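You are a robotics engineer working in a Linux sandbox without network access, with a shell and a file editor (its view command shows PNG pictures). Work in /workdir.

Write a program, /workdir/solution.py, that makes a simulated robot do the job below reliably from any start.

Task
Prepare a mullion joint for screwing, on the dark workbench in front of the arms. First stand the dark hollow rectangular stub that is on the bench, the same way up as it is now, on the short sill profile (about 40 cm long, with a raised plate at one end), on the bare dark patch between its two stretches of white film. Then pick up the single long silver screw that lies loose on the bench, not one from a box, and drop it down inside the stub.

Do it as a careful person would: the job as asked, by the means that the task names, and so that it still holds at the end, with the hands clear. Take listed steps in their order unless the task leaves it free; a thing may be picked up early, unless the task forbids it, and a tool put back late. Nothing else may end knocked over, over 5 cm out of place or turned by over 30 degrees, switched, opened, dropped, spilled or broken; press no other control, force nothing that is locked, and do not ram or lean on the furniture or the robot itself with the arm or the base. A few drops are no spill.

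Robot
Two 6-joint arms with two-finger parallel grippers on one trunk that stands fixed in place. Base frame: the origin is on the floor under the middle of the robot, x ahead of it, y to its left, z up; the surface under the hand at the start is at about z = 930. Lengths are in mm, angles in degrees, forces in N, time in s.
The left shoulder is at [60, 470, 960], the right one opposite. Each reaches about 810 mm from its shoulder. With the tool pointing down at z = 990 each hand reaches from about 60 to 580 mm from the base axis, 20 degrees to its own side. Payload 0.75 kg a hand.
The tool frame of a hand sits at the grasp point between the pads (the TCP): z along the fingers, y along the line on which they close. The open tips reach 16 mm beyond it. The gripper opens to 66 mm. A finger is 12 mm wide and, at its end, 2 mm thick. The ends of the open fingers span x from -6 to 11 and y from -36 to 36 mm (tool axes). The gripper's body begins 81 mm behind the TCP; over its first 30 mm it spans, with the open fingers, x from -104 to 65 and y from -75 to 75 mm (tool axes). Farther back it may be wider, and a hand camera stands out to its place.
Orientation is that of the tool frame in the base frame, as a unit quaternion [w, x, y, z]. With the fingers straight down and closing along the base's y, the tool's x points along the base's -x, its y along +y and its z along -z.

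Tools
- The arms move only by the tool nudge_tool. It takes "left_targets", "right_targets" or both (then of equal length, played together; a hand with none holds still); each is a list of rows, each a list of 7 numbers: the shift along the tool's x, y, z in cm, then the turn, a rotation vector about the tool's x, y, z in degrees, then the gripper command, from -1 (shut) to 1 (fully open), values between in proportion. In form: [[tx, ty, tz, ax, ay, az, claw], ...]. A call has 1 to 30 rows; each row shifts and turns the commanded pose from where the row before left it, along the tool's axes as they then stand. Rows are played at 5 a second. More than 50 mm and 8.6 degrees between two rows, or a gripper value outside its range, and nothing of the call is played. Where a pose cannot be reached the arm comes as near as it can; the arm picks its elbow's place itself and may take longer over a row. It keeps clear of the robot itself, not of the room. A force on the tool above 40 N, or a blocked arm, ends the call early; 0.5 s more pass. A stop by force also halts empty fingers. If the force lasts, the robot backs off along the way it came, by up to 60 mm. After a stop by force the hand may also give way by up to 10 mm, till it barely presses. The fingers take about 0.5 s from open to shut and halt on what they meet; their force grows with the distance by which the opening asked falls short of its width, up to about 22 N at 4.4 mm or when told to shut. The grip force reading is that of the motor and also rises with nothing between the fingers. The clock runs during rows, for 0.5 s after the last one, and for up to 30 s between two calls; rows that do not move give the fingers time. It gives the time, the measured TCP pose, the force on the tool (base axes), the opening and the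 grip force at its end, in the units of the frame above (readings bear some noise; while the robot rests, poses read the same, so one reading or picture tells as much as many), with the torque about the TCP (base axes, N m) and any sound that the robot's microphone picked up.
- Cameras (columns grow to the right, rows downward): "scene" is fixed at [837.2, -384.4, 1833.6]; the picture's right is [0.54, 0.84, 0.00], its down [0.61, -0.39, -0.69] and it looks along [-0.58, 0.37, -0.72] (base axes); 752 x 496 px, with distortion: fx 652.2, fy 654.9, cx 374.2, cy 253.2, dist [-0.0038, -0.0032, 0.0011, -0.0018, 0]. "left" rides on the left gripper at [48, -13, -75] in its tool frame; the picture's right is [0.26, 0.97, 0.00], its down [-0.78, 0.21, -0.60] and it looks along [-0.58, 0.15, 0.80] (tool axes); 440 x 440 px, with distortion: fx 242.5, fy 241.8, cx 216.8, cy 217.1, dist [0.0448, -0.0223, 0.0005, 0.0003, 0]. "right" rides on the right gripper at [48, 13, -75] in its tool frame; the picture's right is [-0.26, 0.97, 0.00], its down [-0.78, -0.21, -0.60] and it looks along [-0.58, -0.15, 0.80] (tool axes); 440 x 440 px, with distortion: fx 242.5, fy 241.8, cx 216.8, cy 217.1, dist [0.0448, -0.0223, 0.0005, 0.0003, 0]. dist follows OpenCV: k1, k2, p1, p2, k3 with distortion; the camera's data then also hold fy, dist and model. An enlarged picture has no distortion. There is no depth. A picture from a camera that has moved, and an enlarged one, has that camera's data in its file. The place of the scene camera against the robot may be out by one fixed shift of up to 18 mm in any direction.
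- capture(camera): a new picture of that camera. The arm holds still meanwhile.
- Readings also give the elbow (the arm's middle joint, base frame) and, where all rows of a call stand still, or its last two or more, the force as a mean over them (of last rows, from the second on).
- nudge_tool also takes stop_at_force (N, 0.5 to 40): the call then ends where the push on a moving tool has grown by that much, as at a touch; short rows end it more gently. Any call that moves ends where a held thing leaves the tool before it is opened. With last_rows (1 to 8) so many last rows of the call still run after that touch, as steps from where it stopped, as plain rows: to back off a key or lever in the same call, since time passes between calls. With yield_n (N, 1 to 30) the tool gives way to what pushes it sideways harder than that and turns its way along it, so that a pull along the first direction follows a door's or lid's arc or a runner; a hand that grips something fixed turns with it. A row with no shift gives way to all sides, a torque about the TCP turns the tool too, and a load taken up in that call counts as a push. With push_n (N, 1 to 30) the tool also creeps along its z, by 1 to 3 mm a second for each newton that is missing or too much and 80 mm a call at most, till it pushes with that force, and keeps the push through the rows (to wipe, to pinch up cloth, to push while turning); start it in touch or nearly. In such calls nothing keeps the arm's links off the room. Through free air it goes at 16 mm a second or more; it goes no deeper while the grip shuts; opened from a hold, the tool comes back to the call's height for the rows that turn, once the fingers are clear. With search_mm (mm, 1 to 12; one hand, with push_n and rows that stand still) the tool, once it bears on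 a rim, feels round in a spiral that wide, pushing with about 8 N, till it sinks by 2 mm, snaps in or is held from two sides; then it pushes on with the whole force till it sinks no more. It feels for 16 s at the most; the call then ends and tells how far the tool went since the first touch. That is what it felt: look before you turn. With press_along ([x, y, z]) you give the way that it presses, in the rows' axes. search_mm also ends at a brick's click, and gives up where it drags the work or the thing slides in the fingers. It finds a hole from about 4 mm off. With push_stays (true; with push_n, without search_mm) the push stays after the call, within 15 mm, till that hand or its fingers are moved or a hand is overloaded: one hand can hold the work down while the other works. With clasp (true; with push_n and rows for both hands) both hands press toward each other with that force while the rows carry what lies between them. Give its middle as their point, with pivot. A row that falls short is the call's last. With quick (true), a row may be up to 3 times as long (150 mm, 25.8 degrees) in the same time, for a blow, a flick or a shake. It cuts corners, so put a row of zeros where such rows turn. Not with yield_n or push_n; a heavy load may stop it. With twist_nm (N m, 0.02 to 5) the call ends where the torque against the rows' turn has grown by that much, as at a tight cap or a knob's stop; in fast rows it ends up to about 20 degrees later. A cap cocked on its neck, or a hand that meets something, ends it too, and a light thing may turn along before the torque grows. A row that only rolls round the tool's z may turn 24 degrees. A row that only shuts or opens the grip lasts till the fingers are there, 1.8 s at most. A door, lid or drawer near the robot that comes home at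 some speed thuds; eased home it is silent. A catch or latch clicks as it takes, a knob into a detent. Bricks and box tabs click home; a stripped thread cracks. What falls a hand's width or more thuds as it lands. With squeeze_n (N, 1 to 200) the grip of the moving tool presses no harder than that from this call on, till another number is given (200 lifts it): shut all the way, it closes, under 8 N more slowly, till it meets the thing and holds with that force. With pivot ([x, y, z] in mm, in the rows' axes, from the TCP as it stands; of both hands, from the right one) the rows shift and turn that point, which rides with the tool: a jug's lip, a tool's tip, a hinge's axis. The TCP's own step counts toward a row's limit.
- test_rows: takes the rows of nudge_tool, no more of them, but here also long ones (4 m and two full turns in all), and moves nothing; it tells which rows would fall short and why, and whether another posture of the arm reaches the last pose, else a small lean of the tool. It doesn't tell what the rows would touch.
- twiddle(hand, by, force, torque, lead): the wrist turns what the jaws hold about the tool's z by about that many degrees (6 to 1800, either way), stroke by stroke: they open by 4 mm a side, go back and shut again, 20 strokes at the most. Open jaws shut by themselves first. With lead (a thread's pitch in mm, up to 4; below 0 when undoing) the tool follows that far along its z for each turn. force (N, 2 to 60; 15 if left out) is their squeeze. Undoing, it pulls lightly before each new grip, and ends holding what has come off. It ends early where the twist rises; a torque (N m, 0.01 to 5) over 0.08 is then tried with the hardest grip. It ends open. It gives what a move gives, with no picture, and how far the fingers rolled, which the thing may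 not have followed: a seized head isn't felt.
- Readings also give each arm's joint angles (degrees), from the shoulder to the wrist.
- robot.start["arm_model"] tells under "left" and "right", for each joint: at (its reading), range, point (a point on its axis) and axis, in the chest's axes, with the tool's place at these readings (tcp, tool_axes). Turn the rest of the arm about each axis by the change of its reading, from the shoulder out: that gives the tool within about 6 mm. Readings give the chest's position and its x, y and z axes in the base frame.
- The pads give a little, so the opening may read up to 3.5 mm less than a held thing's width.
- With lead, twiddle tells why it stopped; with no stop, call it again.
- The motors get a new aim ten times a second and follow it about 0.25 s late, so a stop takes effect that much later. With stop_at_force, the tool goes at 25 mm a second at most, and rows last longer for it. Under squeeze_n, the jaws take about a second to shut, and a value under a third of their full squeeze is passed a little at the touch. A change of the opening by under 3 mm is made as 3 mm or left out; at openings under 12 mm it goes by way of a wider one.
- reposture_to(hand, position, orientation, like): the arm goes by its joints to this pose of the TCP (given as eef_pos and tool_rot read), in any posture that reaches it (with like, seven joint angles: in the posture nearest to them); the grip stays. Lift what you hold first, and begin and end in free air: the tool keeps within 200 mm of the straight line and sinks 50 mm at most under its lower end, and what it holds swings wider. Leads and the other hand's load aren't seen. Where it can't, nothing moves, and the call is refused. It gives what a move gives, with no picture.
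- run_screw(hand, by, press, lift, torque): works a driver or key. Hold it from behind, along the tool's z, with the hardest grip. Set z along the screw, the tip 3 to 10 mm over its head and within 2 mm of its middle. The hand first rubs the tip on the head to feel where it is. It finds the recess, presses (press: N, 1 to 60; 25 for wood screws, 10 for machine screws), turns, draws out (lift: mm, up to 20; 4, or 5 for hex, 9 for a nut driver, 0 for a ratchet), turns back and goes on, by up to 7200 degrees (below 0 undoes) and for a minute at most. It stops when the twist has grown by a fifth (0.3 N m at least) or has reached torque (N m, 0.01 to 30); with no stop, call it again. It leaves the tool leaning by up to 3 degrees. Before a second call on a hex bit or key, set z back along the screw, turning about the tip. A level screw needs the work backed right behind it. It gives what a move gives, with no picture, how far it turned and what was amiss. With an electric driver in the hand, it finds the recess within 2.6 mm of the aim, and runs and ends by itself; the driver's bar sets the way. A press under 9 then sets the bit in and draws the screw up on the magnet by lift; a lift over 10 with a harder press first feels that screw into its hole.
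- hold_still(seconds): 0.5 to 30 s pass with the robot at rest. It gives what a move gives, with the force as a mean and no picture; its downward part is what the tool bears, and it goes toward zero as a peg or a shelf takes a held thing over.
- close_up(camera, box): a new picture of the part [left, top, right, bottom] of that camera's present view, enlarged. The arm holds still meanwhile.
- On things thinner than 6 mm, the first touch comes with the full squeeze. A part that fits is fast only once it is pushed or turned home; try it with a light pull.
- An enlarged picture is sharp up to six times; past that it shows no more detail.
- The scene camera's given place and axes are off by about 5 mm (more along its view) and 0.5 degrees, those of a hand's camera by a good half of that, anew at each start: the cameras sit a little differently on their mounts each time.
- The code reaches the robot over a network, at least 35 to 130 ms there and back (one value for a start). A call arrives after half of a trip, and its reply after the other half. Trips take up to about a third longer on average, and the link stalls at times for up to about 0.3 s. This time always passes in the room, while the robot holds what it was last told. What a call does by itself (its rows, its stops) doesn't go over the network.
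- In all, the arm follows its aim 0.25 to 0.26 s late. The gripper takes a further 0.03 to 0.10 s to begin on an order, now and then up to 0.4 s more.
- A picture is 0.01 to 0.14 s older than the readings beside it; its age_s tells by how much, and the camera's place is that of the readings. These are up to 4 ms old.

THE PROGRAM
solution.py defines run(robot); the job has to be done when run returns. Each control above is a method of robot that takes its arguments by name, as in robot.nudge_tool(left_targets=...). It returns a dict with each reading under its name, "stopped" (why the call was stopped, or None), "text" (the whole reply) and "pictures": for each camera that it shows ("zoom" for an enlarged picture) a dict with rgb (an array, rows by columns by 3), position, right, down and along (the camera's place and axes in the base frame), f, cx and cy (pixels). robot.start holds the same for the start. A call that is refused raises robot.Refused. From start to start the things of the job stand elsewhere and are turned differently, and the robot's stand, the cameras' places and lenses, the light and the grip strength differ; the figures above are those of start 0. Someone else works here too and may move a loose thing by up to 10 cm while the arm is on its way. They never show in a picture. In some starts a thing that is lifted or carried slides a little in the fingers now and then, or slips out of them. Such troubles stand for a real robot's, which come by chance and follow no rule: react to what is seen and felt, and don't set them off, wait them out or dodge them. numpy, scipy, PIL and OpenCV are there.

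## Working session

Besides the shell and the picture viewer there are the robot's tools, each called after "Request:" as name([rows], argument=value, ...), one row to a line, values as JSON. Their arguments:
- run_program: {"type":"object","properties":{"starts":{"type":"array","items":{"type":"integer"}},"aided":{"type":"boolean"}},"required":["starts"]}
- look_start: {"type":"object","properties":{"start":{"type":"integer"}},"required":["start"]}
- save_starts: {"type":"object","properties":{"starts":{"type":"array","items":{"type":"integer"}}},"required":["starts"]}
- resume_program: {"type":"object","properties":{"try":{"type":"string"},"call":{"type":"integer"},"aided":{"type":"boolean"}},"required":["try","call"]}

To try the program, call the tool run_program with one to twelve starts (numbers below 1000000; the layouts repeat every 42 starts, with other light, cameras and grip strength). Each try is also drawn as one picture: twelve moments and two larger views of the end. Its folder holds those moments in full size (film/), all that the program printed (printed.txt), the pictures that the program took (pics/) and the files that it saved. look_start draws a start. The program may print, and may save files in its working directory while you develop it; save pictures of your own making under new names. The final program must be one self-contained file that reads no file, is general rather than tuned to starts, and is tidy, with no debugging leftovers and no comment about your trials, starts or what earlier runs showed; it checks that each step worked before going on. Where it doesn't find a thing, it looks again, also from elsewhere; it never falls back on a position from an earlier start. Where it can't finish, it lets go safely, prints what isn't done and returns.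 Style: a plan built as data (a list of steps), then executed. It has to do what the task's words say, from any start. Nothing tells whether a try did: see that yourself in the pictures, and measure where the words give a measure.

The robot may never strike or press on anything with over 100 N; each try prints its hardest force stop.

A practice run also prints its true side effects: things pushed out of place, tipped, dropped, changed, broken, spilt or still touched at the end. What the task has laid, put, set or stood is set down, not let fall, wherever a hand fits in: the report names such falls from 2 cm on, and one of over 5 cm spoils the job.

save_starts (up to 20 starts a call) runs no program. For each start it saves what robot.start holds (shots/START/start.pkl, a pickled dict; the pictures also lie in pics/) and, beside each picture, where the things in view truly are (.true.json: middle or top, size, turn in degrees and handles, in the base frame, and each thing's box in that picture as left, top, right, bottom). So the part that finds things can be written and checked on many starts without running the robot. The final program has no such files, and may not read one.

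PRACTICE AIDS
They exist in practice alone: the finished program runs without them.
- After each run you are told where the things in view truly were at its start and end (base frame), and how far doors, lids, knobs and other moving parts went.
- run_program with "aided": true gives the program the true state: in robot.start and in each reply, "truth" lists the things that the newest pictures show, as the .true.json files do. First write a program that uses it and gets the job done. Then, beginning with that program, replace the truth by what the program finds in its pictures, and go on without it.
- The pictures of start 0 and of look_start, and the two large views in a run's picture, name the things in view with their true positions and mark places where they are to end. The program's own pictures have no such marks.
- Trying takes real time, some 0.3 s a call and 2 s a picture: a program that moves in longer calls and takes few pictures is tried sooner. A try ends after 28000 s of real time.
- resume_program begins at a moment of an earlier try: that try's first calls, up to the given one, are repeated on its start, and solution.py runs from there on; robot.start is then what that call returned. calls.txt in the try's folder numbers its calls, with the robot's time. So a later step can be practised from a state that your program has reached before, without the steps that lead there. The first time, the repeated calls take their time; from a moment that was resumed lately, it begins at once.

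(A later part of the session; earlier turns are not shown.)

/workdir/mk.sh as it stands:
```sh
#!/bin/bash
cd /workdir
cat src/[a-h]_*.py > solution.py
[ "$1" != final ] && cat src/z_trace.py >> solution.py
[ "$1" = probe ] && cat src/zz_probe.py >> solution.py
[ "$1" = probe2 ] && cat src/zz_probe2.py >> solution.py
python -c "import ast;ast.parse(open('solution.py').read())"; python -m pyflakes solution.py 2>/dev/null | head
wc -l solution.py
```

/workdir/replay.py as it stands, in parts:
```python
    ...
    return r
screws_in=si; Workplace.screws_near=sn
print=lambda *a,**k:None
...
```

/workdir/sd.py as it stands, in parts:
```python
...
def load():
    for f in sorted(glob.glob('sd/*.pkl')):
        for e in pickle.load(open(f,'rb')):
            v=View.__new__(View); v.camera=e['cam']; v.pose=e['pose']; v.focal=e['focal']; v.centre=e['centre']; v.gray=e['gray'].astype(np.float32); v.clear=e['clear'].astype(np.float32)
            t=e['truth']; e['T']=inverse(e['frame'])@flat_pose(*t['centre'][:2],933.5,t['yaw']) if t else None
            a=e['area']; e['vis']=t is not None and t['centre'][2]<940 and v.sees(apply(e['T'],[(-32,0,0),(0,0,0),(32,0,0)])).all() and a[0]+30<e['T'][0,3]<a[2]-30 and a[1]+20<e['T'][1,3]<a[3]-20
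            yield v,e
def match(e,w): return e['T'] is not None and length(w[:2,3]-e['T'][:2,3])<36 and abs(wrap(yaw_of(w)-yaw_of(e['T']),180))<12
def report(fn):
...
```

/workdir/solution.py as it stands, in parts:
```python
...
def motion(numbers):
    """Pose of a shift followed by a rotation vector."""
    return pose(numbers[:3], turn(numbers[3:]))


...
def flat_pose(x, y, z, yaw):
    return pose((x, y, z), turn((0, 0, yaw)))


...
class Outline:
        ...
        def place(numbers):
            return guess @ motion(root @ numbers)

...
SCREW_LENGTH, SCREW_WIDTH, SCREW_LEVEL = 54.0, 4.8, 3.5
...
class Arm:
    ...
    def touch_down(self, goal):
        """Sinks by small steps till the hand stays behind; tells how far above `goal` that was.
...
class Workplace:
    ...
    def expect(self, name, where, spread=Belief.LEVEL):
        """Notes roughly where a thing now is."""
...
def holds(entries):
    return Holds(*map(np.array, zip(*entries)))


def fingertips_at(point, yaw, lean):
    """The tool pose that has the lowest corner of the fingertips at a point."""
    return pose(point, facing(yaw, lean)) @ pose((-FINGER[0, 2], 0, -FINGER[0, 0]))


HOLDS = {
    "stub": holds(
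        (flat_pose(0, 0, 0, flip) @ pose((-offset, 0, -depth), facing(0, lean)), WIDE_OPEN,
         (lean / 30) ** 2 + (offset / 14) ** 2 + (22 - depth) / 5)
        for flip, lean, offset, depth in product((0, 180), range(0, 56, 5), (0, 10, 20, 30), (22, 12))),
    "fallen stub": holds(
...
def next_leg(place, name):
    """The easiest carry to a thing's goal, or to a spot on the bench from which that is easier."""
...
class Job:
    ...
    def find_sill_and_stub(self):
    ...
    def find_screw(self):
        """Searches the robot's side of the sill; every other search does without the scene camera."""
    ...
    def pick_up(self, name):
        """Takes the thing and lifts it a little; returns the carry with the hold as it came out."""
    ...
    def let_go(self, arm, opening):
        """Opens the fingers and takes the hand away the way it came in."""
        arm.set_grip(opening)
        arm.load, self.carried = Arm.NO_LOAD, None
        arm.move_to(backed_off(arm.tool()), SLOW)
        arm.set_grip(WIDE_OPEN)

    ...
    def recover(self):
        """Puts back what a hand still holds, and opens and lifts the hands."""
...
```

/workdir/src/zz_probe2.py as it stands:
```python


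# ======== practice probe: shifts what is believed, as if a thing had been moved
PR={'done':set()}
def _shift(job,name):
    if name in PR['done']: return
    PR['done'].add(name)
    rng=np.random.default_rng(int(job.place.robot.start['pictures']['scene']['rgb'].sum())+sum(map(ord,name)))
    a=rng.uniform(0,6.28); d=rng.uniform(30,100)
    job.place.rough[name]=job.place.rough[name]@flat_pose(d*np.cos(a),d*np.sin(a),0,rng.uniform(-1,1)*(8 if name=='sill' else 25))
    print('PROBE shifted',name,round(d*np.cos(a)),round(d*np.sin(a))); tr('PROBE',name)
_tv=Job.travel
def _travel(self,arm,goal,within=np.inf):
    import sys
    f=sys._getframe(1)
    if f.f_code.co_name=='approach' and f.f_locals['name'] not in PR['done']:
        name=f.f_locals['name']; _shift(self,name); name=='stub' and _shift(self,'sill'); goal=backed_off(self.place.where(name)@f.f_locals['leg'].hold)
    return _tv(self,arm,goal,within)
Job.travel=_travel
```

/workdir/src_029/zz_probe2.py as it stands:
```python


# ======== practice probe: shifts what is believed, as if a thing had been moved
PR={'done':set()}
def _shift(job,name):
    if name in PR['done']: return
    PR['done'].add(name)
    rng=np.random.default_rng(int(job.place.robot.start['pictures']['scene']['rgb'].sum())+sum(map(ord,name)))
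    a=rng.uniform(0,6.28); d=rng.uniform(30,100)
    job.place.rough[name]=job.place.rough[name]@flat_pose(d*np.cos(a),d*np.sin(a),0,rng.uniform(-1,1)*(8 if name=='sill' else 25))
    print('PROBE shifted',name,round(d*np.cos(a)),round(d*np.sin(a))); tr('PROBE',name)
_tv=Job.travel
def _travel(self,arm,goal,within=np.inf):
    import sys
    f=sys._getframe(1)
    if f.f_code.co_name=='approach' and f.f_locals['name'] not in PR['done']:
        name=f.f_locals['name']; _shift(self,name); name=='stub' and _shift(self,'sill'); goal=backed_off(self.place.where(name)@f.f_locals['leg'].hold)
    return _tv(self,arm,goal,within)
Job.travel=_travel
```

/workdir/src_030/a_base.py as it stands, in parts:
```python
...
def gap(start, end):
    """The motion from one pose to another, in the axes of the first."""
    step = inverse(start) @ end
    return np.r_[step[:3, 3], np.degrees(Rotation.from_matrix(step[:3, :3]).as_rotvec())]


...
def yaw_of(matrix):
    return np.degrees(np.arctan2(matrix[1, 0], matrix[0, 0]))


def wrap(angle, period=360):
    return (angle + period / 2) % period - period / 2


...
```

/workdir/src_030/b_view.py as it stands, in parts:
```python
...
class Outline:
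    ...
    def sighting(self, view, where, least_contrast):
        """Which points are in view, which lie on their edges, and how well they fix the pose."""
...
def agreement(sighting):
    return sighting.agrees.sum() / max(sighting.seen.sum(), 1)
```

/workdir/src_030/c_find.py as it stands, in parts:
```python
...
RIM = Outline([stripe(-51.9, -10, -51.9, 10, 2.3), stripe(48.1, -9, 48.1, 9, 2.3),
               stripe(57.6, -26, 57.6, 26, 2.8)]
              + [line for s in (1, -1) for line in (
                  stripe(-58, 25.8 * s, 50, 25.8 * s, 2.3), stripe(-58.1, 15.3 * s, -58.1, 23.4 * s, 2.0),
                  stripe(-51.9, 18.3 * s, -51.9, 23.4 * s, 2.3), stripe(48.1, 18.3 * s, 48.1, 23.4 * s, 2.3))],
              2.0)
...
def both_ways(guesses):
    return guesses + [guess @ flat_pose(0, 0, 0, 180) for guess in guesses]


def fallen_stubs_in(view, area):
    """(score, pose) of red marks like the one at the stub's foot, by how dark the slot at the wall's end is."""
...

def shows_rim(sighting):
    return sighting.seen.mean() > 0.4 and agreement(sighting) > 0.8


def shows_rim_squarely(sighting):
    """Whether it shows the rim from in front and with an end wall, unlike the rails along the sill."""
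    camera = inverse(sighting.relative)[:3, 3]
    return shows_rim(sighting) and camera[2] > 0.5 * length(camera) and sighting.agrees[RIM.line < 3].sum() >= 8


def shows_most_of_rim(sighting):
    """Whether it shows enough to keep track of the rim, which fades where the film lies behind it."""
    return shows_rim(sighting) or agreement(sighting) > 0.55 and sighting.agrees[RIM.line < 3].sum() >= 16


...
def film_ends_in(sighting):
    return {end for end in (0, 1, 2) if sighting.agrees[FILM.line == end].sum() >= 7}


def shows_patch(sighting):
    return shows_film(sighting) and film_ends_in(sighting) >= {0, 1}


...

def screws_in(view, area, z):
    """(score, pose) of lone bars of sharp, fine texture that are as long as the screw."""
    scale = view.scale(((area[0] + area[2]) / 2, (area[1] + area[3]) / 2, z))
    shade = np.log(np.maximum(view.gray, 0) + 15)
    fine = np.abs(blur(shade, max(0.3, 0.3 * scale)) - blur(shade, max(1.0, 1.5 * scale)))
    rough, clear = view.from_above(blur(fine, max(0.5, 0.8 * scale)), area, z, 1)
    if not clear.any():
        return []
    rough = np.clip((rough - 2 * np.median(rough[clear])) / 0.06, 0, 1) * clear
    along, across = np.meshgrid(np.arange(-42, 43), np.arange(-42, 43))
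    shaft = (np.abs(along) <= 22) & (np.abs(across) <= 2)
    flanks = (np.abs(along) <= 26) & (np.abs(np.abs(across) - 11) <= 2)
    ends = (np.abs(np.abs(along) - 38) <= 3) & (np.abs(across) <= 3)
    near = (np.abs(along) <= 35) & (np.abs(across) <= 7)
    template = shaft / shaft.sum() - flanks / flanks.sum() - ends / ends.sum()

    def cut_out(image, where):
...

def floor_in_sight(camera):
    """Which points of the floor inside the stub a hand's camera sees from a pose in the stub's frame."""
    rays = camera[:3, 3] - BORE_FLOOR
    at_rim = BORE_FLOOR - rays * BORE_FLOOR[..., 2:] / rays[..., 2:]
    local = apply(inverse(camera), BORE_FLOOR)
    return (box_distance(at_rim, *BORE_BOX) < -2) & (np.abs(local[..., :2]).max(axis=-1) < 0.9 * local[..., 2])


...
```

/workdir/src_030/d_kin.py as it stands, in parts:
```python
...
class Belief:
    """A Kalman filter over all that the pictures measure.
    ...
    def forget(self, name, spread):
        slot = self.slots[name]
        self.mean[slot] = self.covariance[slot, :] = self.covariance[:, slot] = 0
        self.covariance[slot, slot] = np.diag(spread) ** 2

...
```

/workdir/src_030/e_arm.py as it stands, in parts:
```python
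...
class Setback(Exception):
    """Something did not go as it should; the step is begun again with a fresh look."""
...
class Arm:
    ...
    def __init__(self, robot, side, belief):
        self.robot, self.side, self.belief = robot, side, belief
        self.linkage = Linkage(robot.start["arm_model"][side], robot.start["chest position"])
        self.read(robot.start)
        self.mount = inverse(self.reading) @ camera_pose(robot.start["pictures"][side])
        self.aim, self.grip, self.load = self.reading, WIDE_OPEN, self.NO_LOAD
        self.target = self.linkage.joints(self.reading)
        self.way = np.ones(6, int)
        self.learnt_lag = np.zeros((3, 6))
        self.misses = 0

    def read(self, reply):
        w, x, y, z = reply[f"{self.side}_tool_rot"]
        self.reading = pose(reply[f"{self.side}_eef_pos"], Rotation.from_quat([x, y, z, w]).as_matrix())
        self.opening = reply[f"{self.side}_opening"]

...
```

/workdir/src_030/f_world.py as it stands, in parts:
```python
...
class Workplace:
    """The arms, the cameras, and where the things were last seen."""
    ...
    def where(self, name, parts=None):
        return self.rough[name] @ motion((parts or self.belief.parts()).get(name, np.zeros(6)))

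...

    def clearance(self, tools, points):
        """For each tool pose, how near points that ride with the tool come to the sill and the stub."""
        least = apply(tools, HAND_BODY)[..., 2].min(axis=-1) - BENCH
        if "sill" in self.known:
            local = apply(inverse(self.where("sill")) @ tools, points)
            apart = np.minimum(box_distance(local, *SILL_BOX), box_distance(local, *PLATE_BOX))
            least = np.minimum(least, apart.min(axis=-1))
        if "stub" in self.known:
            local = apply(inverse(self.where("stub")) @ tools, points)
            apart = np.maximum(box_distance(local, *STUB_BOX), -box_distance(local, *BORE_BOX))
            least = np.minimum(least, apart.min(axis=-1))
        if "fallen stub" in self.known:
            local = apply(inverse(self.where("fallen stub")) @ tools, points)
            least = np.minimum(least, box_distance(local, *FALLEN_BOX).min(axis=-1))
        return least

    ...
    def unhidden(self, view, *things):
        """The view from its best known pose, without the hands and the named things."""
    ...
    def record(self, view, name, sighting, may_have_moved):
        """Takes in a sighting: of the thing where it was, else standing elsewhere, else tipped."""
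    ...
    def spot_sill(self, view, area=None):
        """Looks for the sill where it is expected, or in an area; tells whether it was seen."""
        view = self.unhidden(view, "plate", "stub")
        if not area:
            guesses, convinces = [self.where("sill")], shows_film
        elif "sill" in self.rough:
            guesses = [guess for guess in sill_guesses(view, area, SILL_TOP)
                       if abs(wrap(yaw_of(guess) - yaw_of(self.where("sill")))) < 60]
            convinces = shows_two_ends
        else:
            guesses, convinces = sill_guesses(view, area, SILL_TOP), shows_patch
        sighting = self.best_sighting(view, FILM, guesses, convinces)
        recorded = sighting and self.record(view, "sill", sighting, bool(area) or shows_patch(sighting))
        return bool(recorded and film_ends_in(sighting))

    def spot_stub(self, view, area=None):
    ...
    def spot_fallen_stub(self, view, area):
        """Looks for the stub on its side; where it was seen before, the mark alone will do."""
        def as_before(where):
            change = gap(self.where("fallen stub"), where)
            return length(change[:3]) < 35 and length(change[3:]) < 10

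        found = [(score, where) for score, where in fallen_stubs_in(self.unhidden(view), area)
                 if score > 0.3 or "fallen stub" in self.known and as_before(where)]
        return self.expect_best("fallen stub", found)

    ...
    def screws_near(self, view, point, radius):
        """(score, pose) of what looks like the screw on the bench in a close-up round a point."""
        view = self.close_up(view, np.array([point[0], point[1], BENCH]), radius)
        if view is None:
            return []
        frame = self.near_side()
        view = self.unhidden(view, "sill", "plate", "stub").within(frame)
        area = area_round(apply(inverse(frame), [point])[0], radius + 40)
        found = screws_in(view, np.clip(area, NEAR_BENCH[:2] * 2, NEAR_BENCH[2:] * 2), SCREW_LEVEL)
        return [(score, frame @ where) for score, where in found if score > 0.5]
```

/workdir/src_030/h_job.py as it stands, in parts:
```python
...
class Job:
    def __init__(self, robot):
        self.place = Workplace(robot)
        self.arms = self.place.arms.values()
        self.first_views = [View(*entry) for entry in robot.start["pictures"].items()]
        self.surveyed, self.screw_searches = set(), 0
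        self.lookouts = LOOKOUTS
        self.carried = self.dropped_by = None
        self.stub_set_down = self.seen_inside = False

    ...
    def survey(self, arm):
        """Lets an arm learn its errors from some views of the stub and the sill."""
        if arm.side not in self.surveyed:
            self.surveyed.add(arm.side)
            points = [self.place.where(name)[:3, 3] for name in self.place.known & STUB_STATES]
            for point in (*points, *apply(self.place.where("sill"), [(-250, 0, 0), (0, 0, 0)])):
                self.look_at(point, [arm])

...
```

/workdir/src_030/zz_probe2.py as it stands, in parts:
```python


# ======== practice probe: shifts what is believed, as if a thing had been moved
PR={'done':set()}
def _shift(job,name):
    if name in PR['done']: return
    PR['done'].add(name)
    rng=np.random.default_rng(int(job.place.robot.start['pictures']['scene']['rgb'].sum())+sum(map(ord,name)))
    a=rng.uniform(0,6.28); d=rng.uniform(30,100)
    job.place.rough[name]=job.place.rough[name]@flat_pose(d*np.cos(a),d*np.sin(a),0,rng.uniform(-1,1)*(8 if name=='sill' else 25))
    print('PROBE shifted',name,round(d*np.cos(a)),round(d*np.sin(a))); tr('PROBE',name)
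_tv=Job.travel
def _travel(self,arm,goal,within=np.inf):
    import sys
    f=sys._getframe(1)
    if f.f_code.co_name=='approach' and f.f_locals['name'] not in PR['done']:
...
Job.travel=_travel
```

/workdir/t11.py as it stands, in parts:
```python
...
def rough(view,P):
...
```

View /workdir/v/a.png

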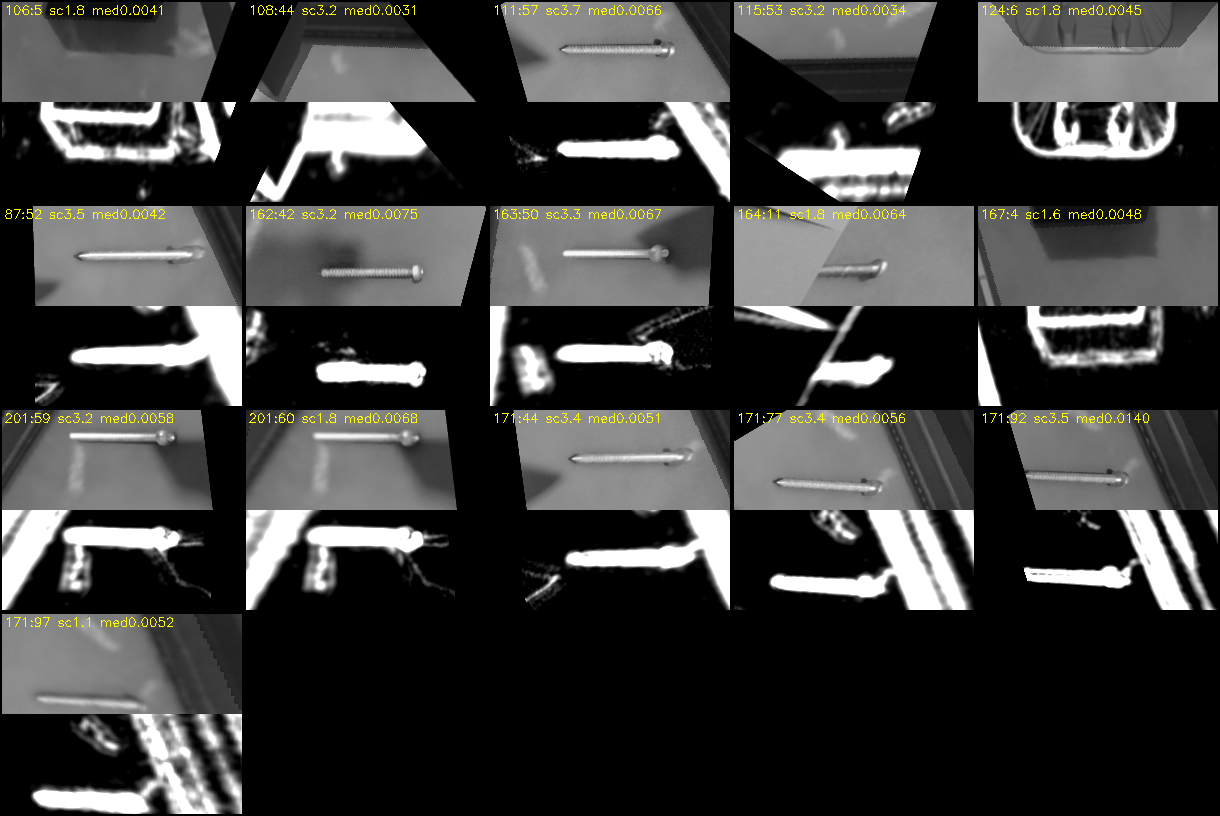

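```bash
cd /workdir && grep 'sight\|record' runs/030_start171/trace.txt | awk '$1<=100' | grep -v ' left ' | awk '$1<8 || $1>60' | cut -c1-200 | sed 's/  */ /g'
```

```text
 1 0.0 sight scene rim seen 1.00 agr 0.98 n 169
 1 0.0 record stub True pre None post [ 0.5 -0.1 0.6 0.1 0. -0. ] [400.7 72.6 980.0 y69.8] [-0. -2.1 -2.4 0.1 0. -0. ]
 1 0.0 sight scene film seen 1.00 agr 0.97 n 206
 1 0.0 record sill True pre None post [ 1.4 -0.5 2.8 0.2 -0.2 -0. ] [593.0 201.8 975.0 y90.3] [-0. -5.4 -5.9 -0. 0.1 -0.1]
 1 0.0 record sill True pre [-18.7 3.6 11.2 -1.6 0.4 -1.2] post [-0.1 0.2 0.2 -0.2 -0.2 0.2] [599.9 206.4 975.0 y90.3] [-0.8 -0.2 -0.3 0.7 -0.9 0.8 0.5 -0.4 -0.5]
 1 0.0 sight scene rim seen 1.00 agr 0.98 n 169
 1 0.0 record stub True pre [-0.6 0.1 -0.8 -0. 0.1 0.1] post [-0.6 0.1 -0.7 -0. 0.1 0. ] [406.0 77.3 980.0 y69.9] [ -2.2 -0.5 -10.7 -0.1 0. -0.1]
 1 0.0 sight scene film seen 0.94 agr 0.97 n 195
 1 0.0 record sill True pre [ 1.4 -0.5 2.8 0.2 -0.2 -0. ] post [ 0.9 -0.3 1.9 0.2 -0.1 -0. ] [599.8 206.5 975.0 y90.3] [ -2.5 -1.3 -11.5 -0.1 0.1 -0.1]
 64 116.5 sight right rim seen 1.00 agr 0.59 n 102
 64 116.5 record stub True pre [ 4.6 -7.4 3.1 -3. -4.1 -2.6] post [-1.5 -1.6 -0.6 0.3 0. -0.9] [605.0 207.2 1025.0 y180.0] [ 0. -0.1 -0.2 4.3 0.5 2.4 0.2 1.3 -1.7]
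 64 116.5 sight right film seen 0.51 agr 0.94 n 102
 64 116.5 record sill False pre [-17.7 -36.7 5.1 -1.8 1. -3.5] post [-17.7 -36.7 5.1 -1.8 1. -3.5] [606.8 212.0 975.0 y90.0] [ 0. -0.1 -0.2 4.3 0.5 2.4 0.2 1.3 -1.7]
 67 123.4 nosight right rim
 67 123.4 nosight right film
 70 133.1 sight right film seen 0.62 agr 0.98 n 131
 70 133.1 record sill False pre [-12.7 -29.1 0.3 -1.7 0.9 -2.6] post [-12.7 -29.1 0.3 -1.7 0.9 -2.6] [606.8 212.0 975.0 y90.0] [ 0. -0.1 -0.3 4.3 0.5 2.4 0.2 1.3 -1.6]
 72 135.9 sight right rim seen 1.00 agr 0.56 n 97
 72 135.9 record stub False pre [ -18.9 15.8 0.6 -1.2 2.3 -176.2] post [ -18.9 15.8 0.6 -1.2 2.3 -176.2] [605.0 207.2 1025.0 y180.0] [ 0. -0.1 -0.3 4.3 0.5 2.4 0.2 1.3 -1
 72 135.9 nosight right film
 75 146.1 nosight right film
 76 146.1 sight scene film seen 0.82 agr 0.97 n 168
 76 146.1 record sill True pre [ 0.7 -0.3 2. 0.2 -0.2 -0.1] post [ 0.6 -0.3 1.8 0.2 -0.2 -0.1] [606.9 212.1 975.0 y90.0] [ -7.5 3.8 -18.1 -0.2 0.3 0.1]
 90 182.5 sight right film seen 0.49 agr 0.99 n 104
 90 182.5 record sill False pre [ 2.3 -9.2 16.9 -1.1 -0. -2.8] post [ 2.3 -9.2 16.9 -1.1 -0. -2.8] [606.9 212.1 975.0 y90.0] [ 0. -0.1 -0.3 4.3 0.5 2.4 0.2 1.2 -1.5]
 91 182.5 sight scene film seen 0.82 agr 0.97 n 168
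 91 182.5 record sill True pre [ 0.7 -0.3 2. 0.2 -0.2 -0. ] post [ 0.7 -0.3 1.8 0.2 -0.2 -0. ] [606.9 212.2 975.0 y90.0] [ -7.6 3.6 -18.3 -0.3 0.3 0.1]
 96 188.6 sight right rim seen 1.00 agr 0.58 n 101
 96 188.6 record stub False pre [ -1.9 5.1 0.7 -0.1 0.1 -177.9] post [ -1.9 5.1 0.7 -0.1 0.1 -177.9] [605.0 207.3 1025.0 y180.0] [ 0. -0.1 -0.3 4.3 0.5 2.4 0.2 1.2 -1
 96 188.6 sight right film seen 0.67 agr 0.97 n 138
 96 188.6 record sill False pre [-17.2 -35.5 7.6 -1.8 0.6 -3.2] post [-17.2 -35.5 7.6 -1.8 0.6 -3.2] [606.9 212.2 975.0 y90.0] [ 0. -0.1 -0.3 4.3 0.5 2.4 0.2 1.2 -1.4]
100 199.0 nosight right film
```

```bash
cd /workdir && cat > t49.py <<'E'
import glob,re
tot=0
for d in sorted(glob.glob('runs/0[123]*_start*')):
    if int(d[5:8]) not in (16,17,18,24,29,30): continue
    tr=open(d+'/trace.txt').read().splitlines(); o=[]; w=[]
    for a,b in zip(tr,tr[1:]):
        m=re.match(r'\s*(\d+)\s+\S+\s+sight (\w+) (\w+) seen (\S+) agr (\S+)',a)
        if m and 'record' in b:
            tot+=1
            if 'False' in b: o.append('%s:%s-%s-%s'%(m[1],m[2][0],m[3],m[5]))
            elif float(m[5])<=0.8: w.append('%s:%s-%s'%(m[1],m[2][0],m[5]))
    if o or w: print(d[5:],'REJ',*o,'| weak ok',*w)
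print(tot)
E
python t49.py
```

```text
029_start165 REJ 89:r-rim-0.64 | weak ok
029_start167 REJ 1:l-rim-0.77 | weak ok 48:r-0.78
029_start187 REJ 8:l-rim-0.86 | weak ok
030_start171 REJ 64:r-film-0.94 70:r-film-0.98 72:r-rim-0.56 90:r-film-0.99 96:r-rim-0.58 96:r-film-0.97 113:r-film-0.98 119:r-rim-0.59 119:r-film-0.95 123:r-rim-0.58 | weak ok 64:r-0.59
030_start207 REJ 11:r-rim-0.84 117:r-rim-0.78 | weak ok
1372
```

```bash
cd /workdir && python - <<'E'
s=open('replay.py').read()
s=s.replace("screws_in=si; Workplace.screws_near=sn","""_r=Workplace.record
def rec(self,view,name,sg,m):
    c=inverse(sg.relative)[:3,3]; was=name in self.known; w0=self.rough.get(name)
    r=_r(self,view,name,sg,m)
    OUT.append((d[5:],S['n'],view.camera,name,np.degrees(np.arcsin(c[2]/length(c))),length(c),agreement(sg),sg.seen.mean(),r,was and self.rough[name] is not w0))
    return r
Workplace.record=rec""").replace("'sd","'sr")
open('replay2.py','w').write(s)
E
ls -d runs/024_* runs/029_* runs/030_* | OMP_NUM_THREADS=1 xargs -P 2 -n 1 python replay2.py; python - <<'E'
import pickle,glob,numpy as np
R=[e for f in glob.glob('/workdir/sr/*.pkl') for e in pickle.load(open(f,'rb')) if e[2]!='scene']
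for name in('stub','sill'):
  print(name)
  for lo,hi in((-90,10),(10,15),(15,20),(20,25),(25,30),(30,40),(40,91)):
    v=[e for e in R if e[3]==name and lo<=e[4]<hi]
    print(' ',lo,hi,len(v),'agr',np.round(np.percentile([e[6] for e in v],[0,25,50]),2) if v else '',['%s:%d%s'%(e[0][-3:],e[1],'M' if e[9] else 'R') for e in v if not e[8] or e[9]])
E
```

```text
stub
  -90 10 9 agr [0.58 0.78 0.89] ['171:123R', '165:89R', '201:109M']
  10 15 10 agr [0.56 0.59 0.87] ['171:72R', '171:96R', '171:119R']
  15 20 37 agr [0.78 0.92 0.95] ['207:117R']
  20 25 28 agr [0.94 0.96 0.97] []
  25 30 25 agr [0.84 0.95 0.98] ['207:11R', '201:129M']
  30 40 25 agr [0.88 0.99 1.  ] []
  40 91 134 agr [0.77 1.   1.  ] ['167:1R', '187:8R']
sill
  -90 10 11 agr [0.96 0.98 1.  ] []
  10 15 11 agr [0.96 0.98 0.99] ['171:90R', '171:113R']
  15 20 12 agr [0.96 0.99 1.  ] []
  20 25 32 agr [0.94 0.96 0.98] ['171:64R', '171:70R', '171:96R', '171:119R']
  25 30 58 agr [0.91 0.97 0.99] []
  30 40 96 agr [0.88 0.94 0.95] []
  40 91 85 agr [0.87 0.94 0.95] []
```

```bash
cd /workdir && cat > t50.py <<'E'
exec(open('sd.py').read())
import inspect,sys
src=open('src/c_find.py').read(); src=src[src.index('def screws_in'):src.index('def floor_in_sight')]
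res={}
for lo,g in ((0,.06),(0,.1),(0,.15),(.03,.05),(.05,.06)):
    exec(src.replace('/ 0.06','/ %g - %g'%(g,lo/g)))
    for v,e in load(): res[lo,g,e['run'],e['n']]=screws_in(v,e['area'],3.5)
    print('==',lo,g); report(lambda v,e:res[lo,g,e['run'],e['n']])
pickle.dump(res,open('res.pkl','wb'))
E
python t50.py | cut -c1-260
```

```text
== 0 0.06
scene pos 39 0.00(164:11) 0.80(116:4) 0.83(171:108) 0.83(171:131) 0.83(221:10) 0.84(171:4) 0.84(171:84) 0.84(179:6) 0.89(105:4) 0.89(106:4) 0.92(111:5) 0.92(90:4) 0.93(165:11) 0.94(143:4) 0.94(161:7) 0.95(163:4) 0.96(146:4) 0.96(202:4) median 0.959999978542327
scene neg 147 0.73(106:5) 0.66(124:6) 0.63(167:4) 0.57(164:13) 0.56(170:6) 0.54(167:5) 0.44(179:7) 0.43(87:4) 0.40(90:5) 0.40(165:12)
hand pos 97 0.00(171:102) 0.00(171:103) 0.00(171:125) 0.00(171:126) 0.00(171:77) 0.00(171:78) 0.00(201:60) 0.00(87:52) 0.11(171:140) 0.14(171:116) 0.15(171:139) 0.17(171:115) 0.25(171:93) 0.31(201:59) 0.32(171:92) 0.59(111:57) 0.63(163:50) 0.64(201:68) median 
hand neg 97 0.48(115:53) 0.41(108:44) 0.36(169:47) 0.30(165:138) 0.27(197:43) 0.26(201:64) 0.25(138:47) 0.19(137:112) 0.16(161:145) 0.14(203:134)
== 0 0.1
scene pos 39 0.00(164:11) 0.73(116:4) 0.82(106:4) 0.82(179:6) 0.83(171:4) 0.84(171:108) 0.84(171:131) 0.85(143:4) 0.85(171:84) 0.85(221:10) 0.87(161:7) 0.88(165:11) 0.88(203:6) 0.88(244:4) 0.91(105:4) 0.92(145:8) 0.93(111:5) 0.93(187:11) median 0.9300000071525
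scene neg 147 0.51(124:6) 0.44(106:5) 0.43(164:13) 0.42(106:4) 0.37(88:6) 0.36(111:7) 0.34(207:16) 0.22(179:7) 0.19(145:9) 0.18(170:6)
hand pos 97 0.15(171:140) 0.16(171:139) 0.19(171:115) 0.19(171:116) 0.21(171:93) 0.22(171:92) 0.40(201:60) 0.42(171:78) 0.44(171:103) 0.44(171:126) 0.44(201:59) 0.49(171:77) 0.51(171:102) 0.52(171:125) 0.66(201:68) 0.67(164:51) 0.67(201:102) 0.70(87:84) median
hand neg 97 0.45(115:53) 0.24(108:44) 0.18(87:52) 0.18(207:97) 0.16(169:47) 0.16(161:145) 0.16(148:44) 0.15(207:122) 0.13(137:112) 0.11(163:50)
== 0 0.15
scene pos 39 0.00(164:11) 0.48(116:4) 0.64(143:4) 0.69(244:4) 0.70(106:4) 0.70(165:11) 0.71(179:6) 0.72(203:6) 0.73(229:10) 0.74(145:8) 0.75(161:7) 0.79(187:11) 0.81(168:4) 0.82(221:10) 0.82(90:4) 0.83(171:4) 0.84(124:4) 0.84(171:108) median 0.8500000238418579
scene neg 147 0.23(207:16) 0.20(207:15) 0.20(164:13) 0.18(111:7) 0.11(161:7) 0.08(161:8) 0.02(164:12) 0.00(90:6) 0.00(90:5) 0.00(90:4)
hand pos 97 0.00(164:51) 0.01(171:116) 0.02(171:140) 0.03(171:93) 0.05(171:139) 0.08(171:115) 0.13(171:92) 0.34(171:78) 0.39(171:126) 0.40(171:103) 0.45(171:77) 0.48(171:102) 0.49(171:125) 0.50(201:60) 0.50(87:117) 0.52(201:102) 0.54(171:44) 0.54(201:59) media
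hand neg 97 0.25(115:53) 0.14(87:84) 0.07(207:97) 0.06(207:122) 0.03(197:43) 0.03(161:104) 0.00(90:39) 0.00(88:45) 0.00(87:74) 0.00(87:53)
== 0.03 0.05
scene pos 39 0.00(164:11) 0.76(116:4) 0.84(179:6) 0.86(171:4) 0.87(161:7) 0.87(171:108) 0.87(171:131) 0.88(171:84) 0.88(203:6) 0.89(221:10) 0.90(106:4) 0.90(143:4) 0.91(244:4) 0.94(165:11) 0.95(105:4) 0.95(145:8) 0.95(187:11) 0.96(111:5) median 0.9700000286102
scene neg 147 0.52(124:6) 0.47(106:4) 0.45(111:7) 0.44(88:6) 0.39(164:13) 0.39(106:5) 0.31(207:15) 0.31(161:8) 0.29(207:16) 0.16(145:9)
hand pos 97 0.16(171:139) 0.16(171:140) 0.17(171:115) 0.20(171:116) 0.23(171:92) 0.28(171:93) 0.47(171:78) 0.47(201:60) 0.48(171:126) 0.49(171:103) 0.49(171:77) 0.50(201:59) 0.56(171:102) 0.58(171:125) 0.70(164:51) 0.73(201:102) 0.74(201:68) 0.74(87:84) median
hand neg 97 0.52(115:53) 0.37(207:97) 0.35(164:58) 0.29(108:44) 0.27(197:43) 0.20(207:122) 0.18(169:47) 0.17(148:44) 0.09(163:50) 0.08(171:44)
== 0.05 0.06
scene pos 39 0.00(164:11) 0.60(116:4) 0.71(244:4) 0.72(143:4) 0.75(161:7) 0.77(106:4) 0.77(179:6) 0.77(203:6) 0.80(165:11) 0.82(145:8) 0.82(229:10) 0.84(187:11) 0.86(90:4) 0.87(171:4) 0.89(221:10) 0.90(168:4) 0.91(166:4) 0.91(170:5) median 0.9300000071525574
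scene neg 147 0.39(88:6) 0.25(207:15) 0.20(164:11) 0.18(207:16) 0.14(161:7) 0.00(90:6) 0.00(90:5) 0.00(90:4) 0.00(88:5) 0.00(88:4)
hand pos 97 0.00(164:51) 0.00(171:115) 0.00(171:116) 0.00(171:139) 0.00(171:140) 0.00(171:93) 0.20(171:92) 0.50(87:117) 0.52(171:78) 0.56(171:103) 0.57(171:126) 0.61(161:137) 0.62(201:102) 0.62(201:60) 0.65(171:77) 0.66(171:102) 0.67(171:125) 0.67(203:126) med
hand neg 97 0.49(171:125) 0.43(164:58) 0.34(115:53) 0.15(90:39) 0.15(87:84) 0.07(168:54) 0.05(197:43) 0.05(144:51) 0.00(88:45) 0.00(87:74)
```

```bash
cd /workdir && python - <<'E'
def sub(f,a,b):
    s=open(f).read(); assert s.count(a)==1,(f,a,s.count(a)); open(f,'w').write(s.replace(a,b))
f='src/c_find.py'
sub(f,'rough = np.clip((rough - 2 * np.median(rough[clear])) / 0.06, 0, 1) * clear','rough = np.clip((rough - 2 * np.median(rough[clear]) - 0.035) / 0.05, 0, 1) * clear')
sub(f,'''def shows_rim(sighting):
    return sighting.seen.mean() > 0.4 and agreement(sighting) > 0.8
''','''def steepness(sighting):
    """The sine of the angle from which the camera looks onto the sighted face."""
    camera = inverse(sighting.relative)[:3, 3]
    return camera[2] / length(camera)


def shows_rim(sighting):
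    return steepness(sighting) > 0.2 and sighting.seen.mean() > 0.4 and agreement(sighting) > 0.8
''')
sub(f,'''    camera = inverse(sighting.relative)[:3, 3]
    return shows_rim(sighting) and camera[2] > 0.5 * length(camera) and sighting.agrees[RIM.line < 3].sum() >= 8
''','''    return shows_rim(sighting) and steepness(sighting) > 0.5 and sighting.agrees[RIM.line < 3].sum() >= 8
''')
sub(f,'''    return shows_rim(sighting) or agreement(sighting) > 0.55 and sighting.agrees[RIM.line < 3].sum() >= 16
''','''    return shows_rim(sighting) or (steepness(sighting) > 0.5 and agreement(sighting) > 0.55
                                   and sighting.agrees[RIM.line < 3].sum() >= 16)
''')
f='src/f_world.py'
sub(f,'''        recorded = sighting and self.record(view, "sill", sighting, bool(area) or shows_patch(sighting))
        return bool(recorded and film_ends_in(sighting))
''','''        if not sighting:
            return False
        recorded = self.record(view, "sill", sighting, bool(area) or shows_patch(sighting))
        if view.camera in self.arms:
            self.note_fit(self.arms[view.camera], recorded)
        return recorded and bool(film_ends_in(sighting))

    def note_fit(self, arm, fits):
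        """Where a hand's sightings of the sill keep clashing with what is known, both are measured anew."""
        arm.clashes = 0 if fits else arm.clashes + 1
        if arm.clashes == 2:
            arm.clashes, arm.surveyed = 0, False
            self.belief.forget(arm.side, Belief.ARM)
            self.known.discard("sill")
            raise Setback(f"the {arm.side} hand does not see the sill where it was")
''')
sub(f,'''        def as_before(where):
            change = gap(self.where("fallen stub"), where)
            return length(change[:3]) < 35 and length(change[3:]) < 10

        found = [(score, where) for score, where in fallen_stubs_in(self.unhidden(view), area)
                 if score > 0.3 or "fallen stub" in self.known and as_before(where)]
''','''        found = [(score, where) for score, where in fallen_stubs_in(self.unhidden(view), area)
                 if score > 0.3 or self.is_as_before("fallen stub", [where])]
''')
sub(f,'''    def clearance(self, tools, points):''','''    def is_as_before(self, name, poses):
        """Whether one of the poses is about the one at which the thing was last seen."""
        changes = [gap(self.where(name), where) for where in poses if name in self.known]
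        return any(length(change[:3]) < 35 and length(change[3:]) < 10 for change in changes)

    def clearance(self, tools, points):''')
sub(f,'''        return [(score, frame @ where) for score, where in found if score > 0.5]
''','''        return [(score, frame @ where) for score, where in found
                if score > (0.35 if self.is_as_before("screw", both_ways([frame @ where])) else 0.55)]
''')
sub('src/e_arm.py' if 'self.misses = 0' in open('src/e_arm.py').read() else 'src/d_kin.py','''        self.misses = 0
''','''        self.surveyed, self.misses, self.clashes = False, 0, 0
''')
f='src/h_job.py'
sub(f,'self.surveyed, self.screw_searches = set(), 0','self.screw_searches = 0')
sub(f,'''        if arm.side not in self.surveyed:
            self.surveyed.add(arm.side)
''','''        if not arm.surveyed:
            arm.surveyed = True
''')
E
./mk.sh; cat > t51.py <<'E'
exec(open('sd.py').read())
D=[]
def fn(v,e):
    r=screws_in(v,e['area'],3.5)
    a=[w for s,w in r if s>.5 and match(e,w)]; b=[w for s,w in e['old'] if s>.5 and match(e,w)]
    if a and b and e['cam']!='scene': g=inverse(b[0])@a[0]; D.append([abs(g[0,3]),abs(g[1,3]),abs(wrap(yaw_of(g),180))])
    return r
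report(fn); print(np.percentile(D,[50,90,100],axis=0))
E
python t51.py | cut -c1-300
```

```text
1592 solution.py
scene pos 39 0.00(164:11) 0.74(116:4) 0.83(179:6) 0.85(161:7) 0.86(203:6) 0.87(143:4) 0.87(171:4) 0.88(171:108) 0.88(171:131) 0.88(244:4) 0.89(106:4) 0.89(171:84) 0.89(221:10) 0.92(165:11) 0.93(145:8) 0.93(187:11) 0.94(229:10) 0.95(105:4) median 0.9700000286102295
scene neg 147 0.47(124:6) 0.43(106:4) 0.41(88:6) 0.37(111:7) 0.31(164:13) 0.30(207:15) 0.27(207:16) 0.27(161:8) 0.07(145:9) 0.00(90:6)
hand pos 97 0.12(171:115) 0.13(171:139) 0.17(171:140) 0.21(171:116) 0.21(171:92) 0.25(171:93) 0.47(171:78) 0.48(171:103) 0.49(171:126) 0.49(201:60) 0.52(171:77) 0.53(201:59) 0.60(171:102) 0.62(164:51) 0.63(171:125) 0.72(201:102) 0.74(201:68) 0.75(87:84) median 0.94
hand neg 97 0.50(115:53) 0.27(203:92) 0.23(197:43) 0.23(108:44) 0.22(207:97) 0.20(207:122) 0.17(87:52) 0.10(139:42) 0.05(121:57) 0.03(221:53)
[[0.4 0.1 0.2]
 [1.5 0.2 0.8]
 [4.5 0.8 1.7]]
```

```bash
cd /workdir && cat > src/zz_probe3.py <<'E'

def _run(robot):
    job=Job(robot); job.find_sill_and_stub(); job.find_screw()
    rng=np.random.default_rng(int(abs(robot.start['pictures']['scene']['position'][0])*10))
    combos=[c for c in product((-12,0,12),(10,20,30,40,50),(-8,8))]; rng.shuffle(combos); done=0
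    globals()['finish']=lambda place,name,arm:(np.zeros(len(HOLDS[name].costs)),[None]*len(HOLDS[name].costs))
    globals()['DETOUR_COST']=1e6
    for skew,lean,roll in combos:
        HOLDS['screw']=holds((motion((0,0,0,roll*(1 if flip==0 else -1),0,0))@flat_pose(0,0,0,flip+skew)@fingertips_at((-4,0,-SCREW_LEVEL),0,lean),18,0) for flip in (0,180))
        if 'screw' not in job.place.known: job.find_screw()
        try:
            if next_leg(job.place,'screw').cost>16: continue
        except Setback:
            job.place.known.add('screw'); continue
        try:
            for a in job.arms: a.misses=0
            leg=job.pick_up('screw'); tr('RESULT',skew,lean,roll,'ok',leg.arm.opening)
            leg.arm.touch_down(job.place.where('sill')@job.carried[1].end@leg.hold); end=job.carried[1].end
            job.let_go(leg.arm,18); job.place.expect('screw',job.place.where('sill')@end)
        except Setback as e:
            tr('RESULT',skew,lean,roll,'FAIL',str(e)[:50]); job.recover()
        done+=1
        if done==10: break
E
cat >> mk.sh <<'E'
E
sed -i 's|^\[ "\$1" = probe2 \].*|&\n[ "$1" = probe3 ] \&\& cat src/zz_probe3.py >> solution.py\n[ "$1" = probe4 ] \&\& cat src/zz_probe4.py >> solution.py|' mk.sh && ./mk.sh probe3; python - <<'E'
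import pickle
lay=pickle.load(open('/workdir/lay.pkl','rb'))
print([(k,s['centre'][:2],s['yaw']) for k,(z,s) in sorted(lay.items()) if z[0]-s['centre'][0]>135 and z[0]<=600])
E
```

```text
1615 solution.py
[(1, [414.0, 65.0], 79.0), (2, [394.0, -137.0], 20.0), (6, [413.0, -20.0], 82.0), (7, [408.0, -62.0], -4.0), (9, [404.0, -132.0], -40.0), (12, [410.0, 13.0], 55.0), (19, [464.0, -181.0], -63.0), (24, [398.0, 47.0], 40.0), (26, [462.0, 31.0], 127.0), (31, [453.0, -96.0], -125.0), (36, [407.0, 59.0], 129.0), (38, [457.0, -122.0], 76.0), (40, [403.0, 60.0], -13.0), (41, [398.0, -55.0], 26.0)]
```

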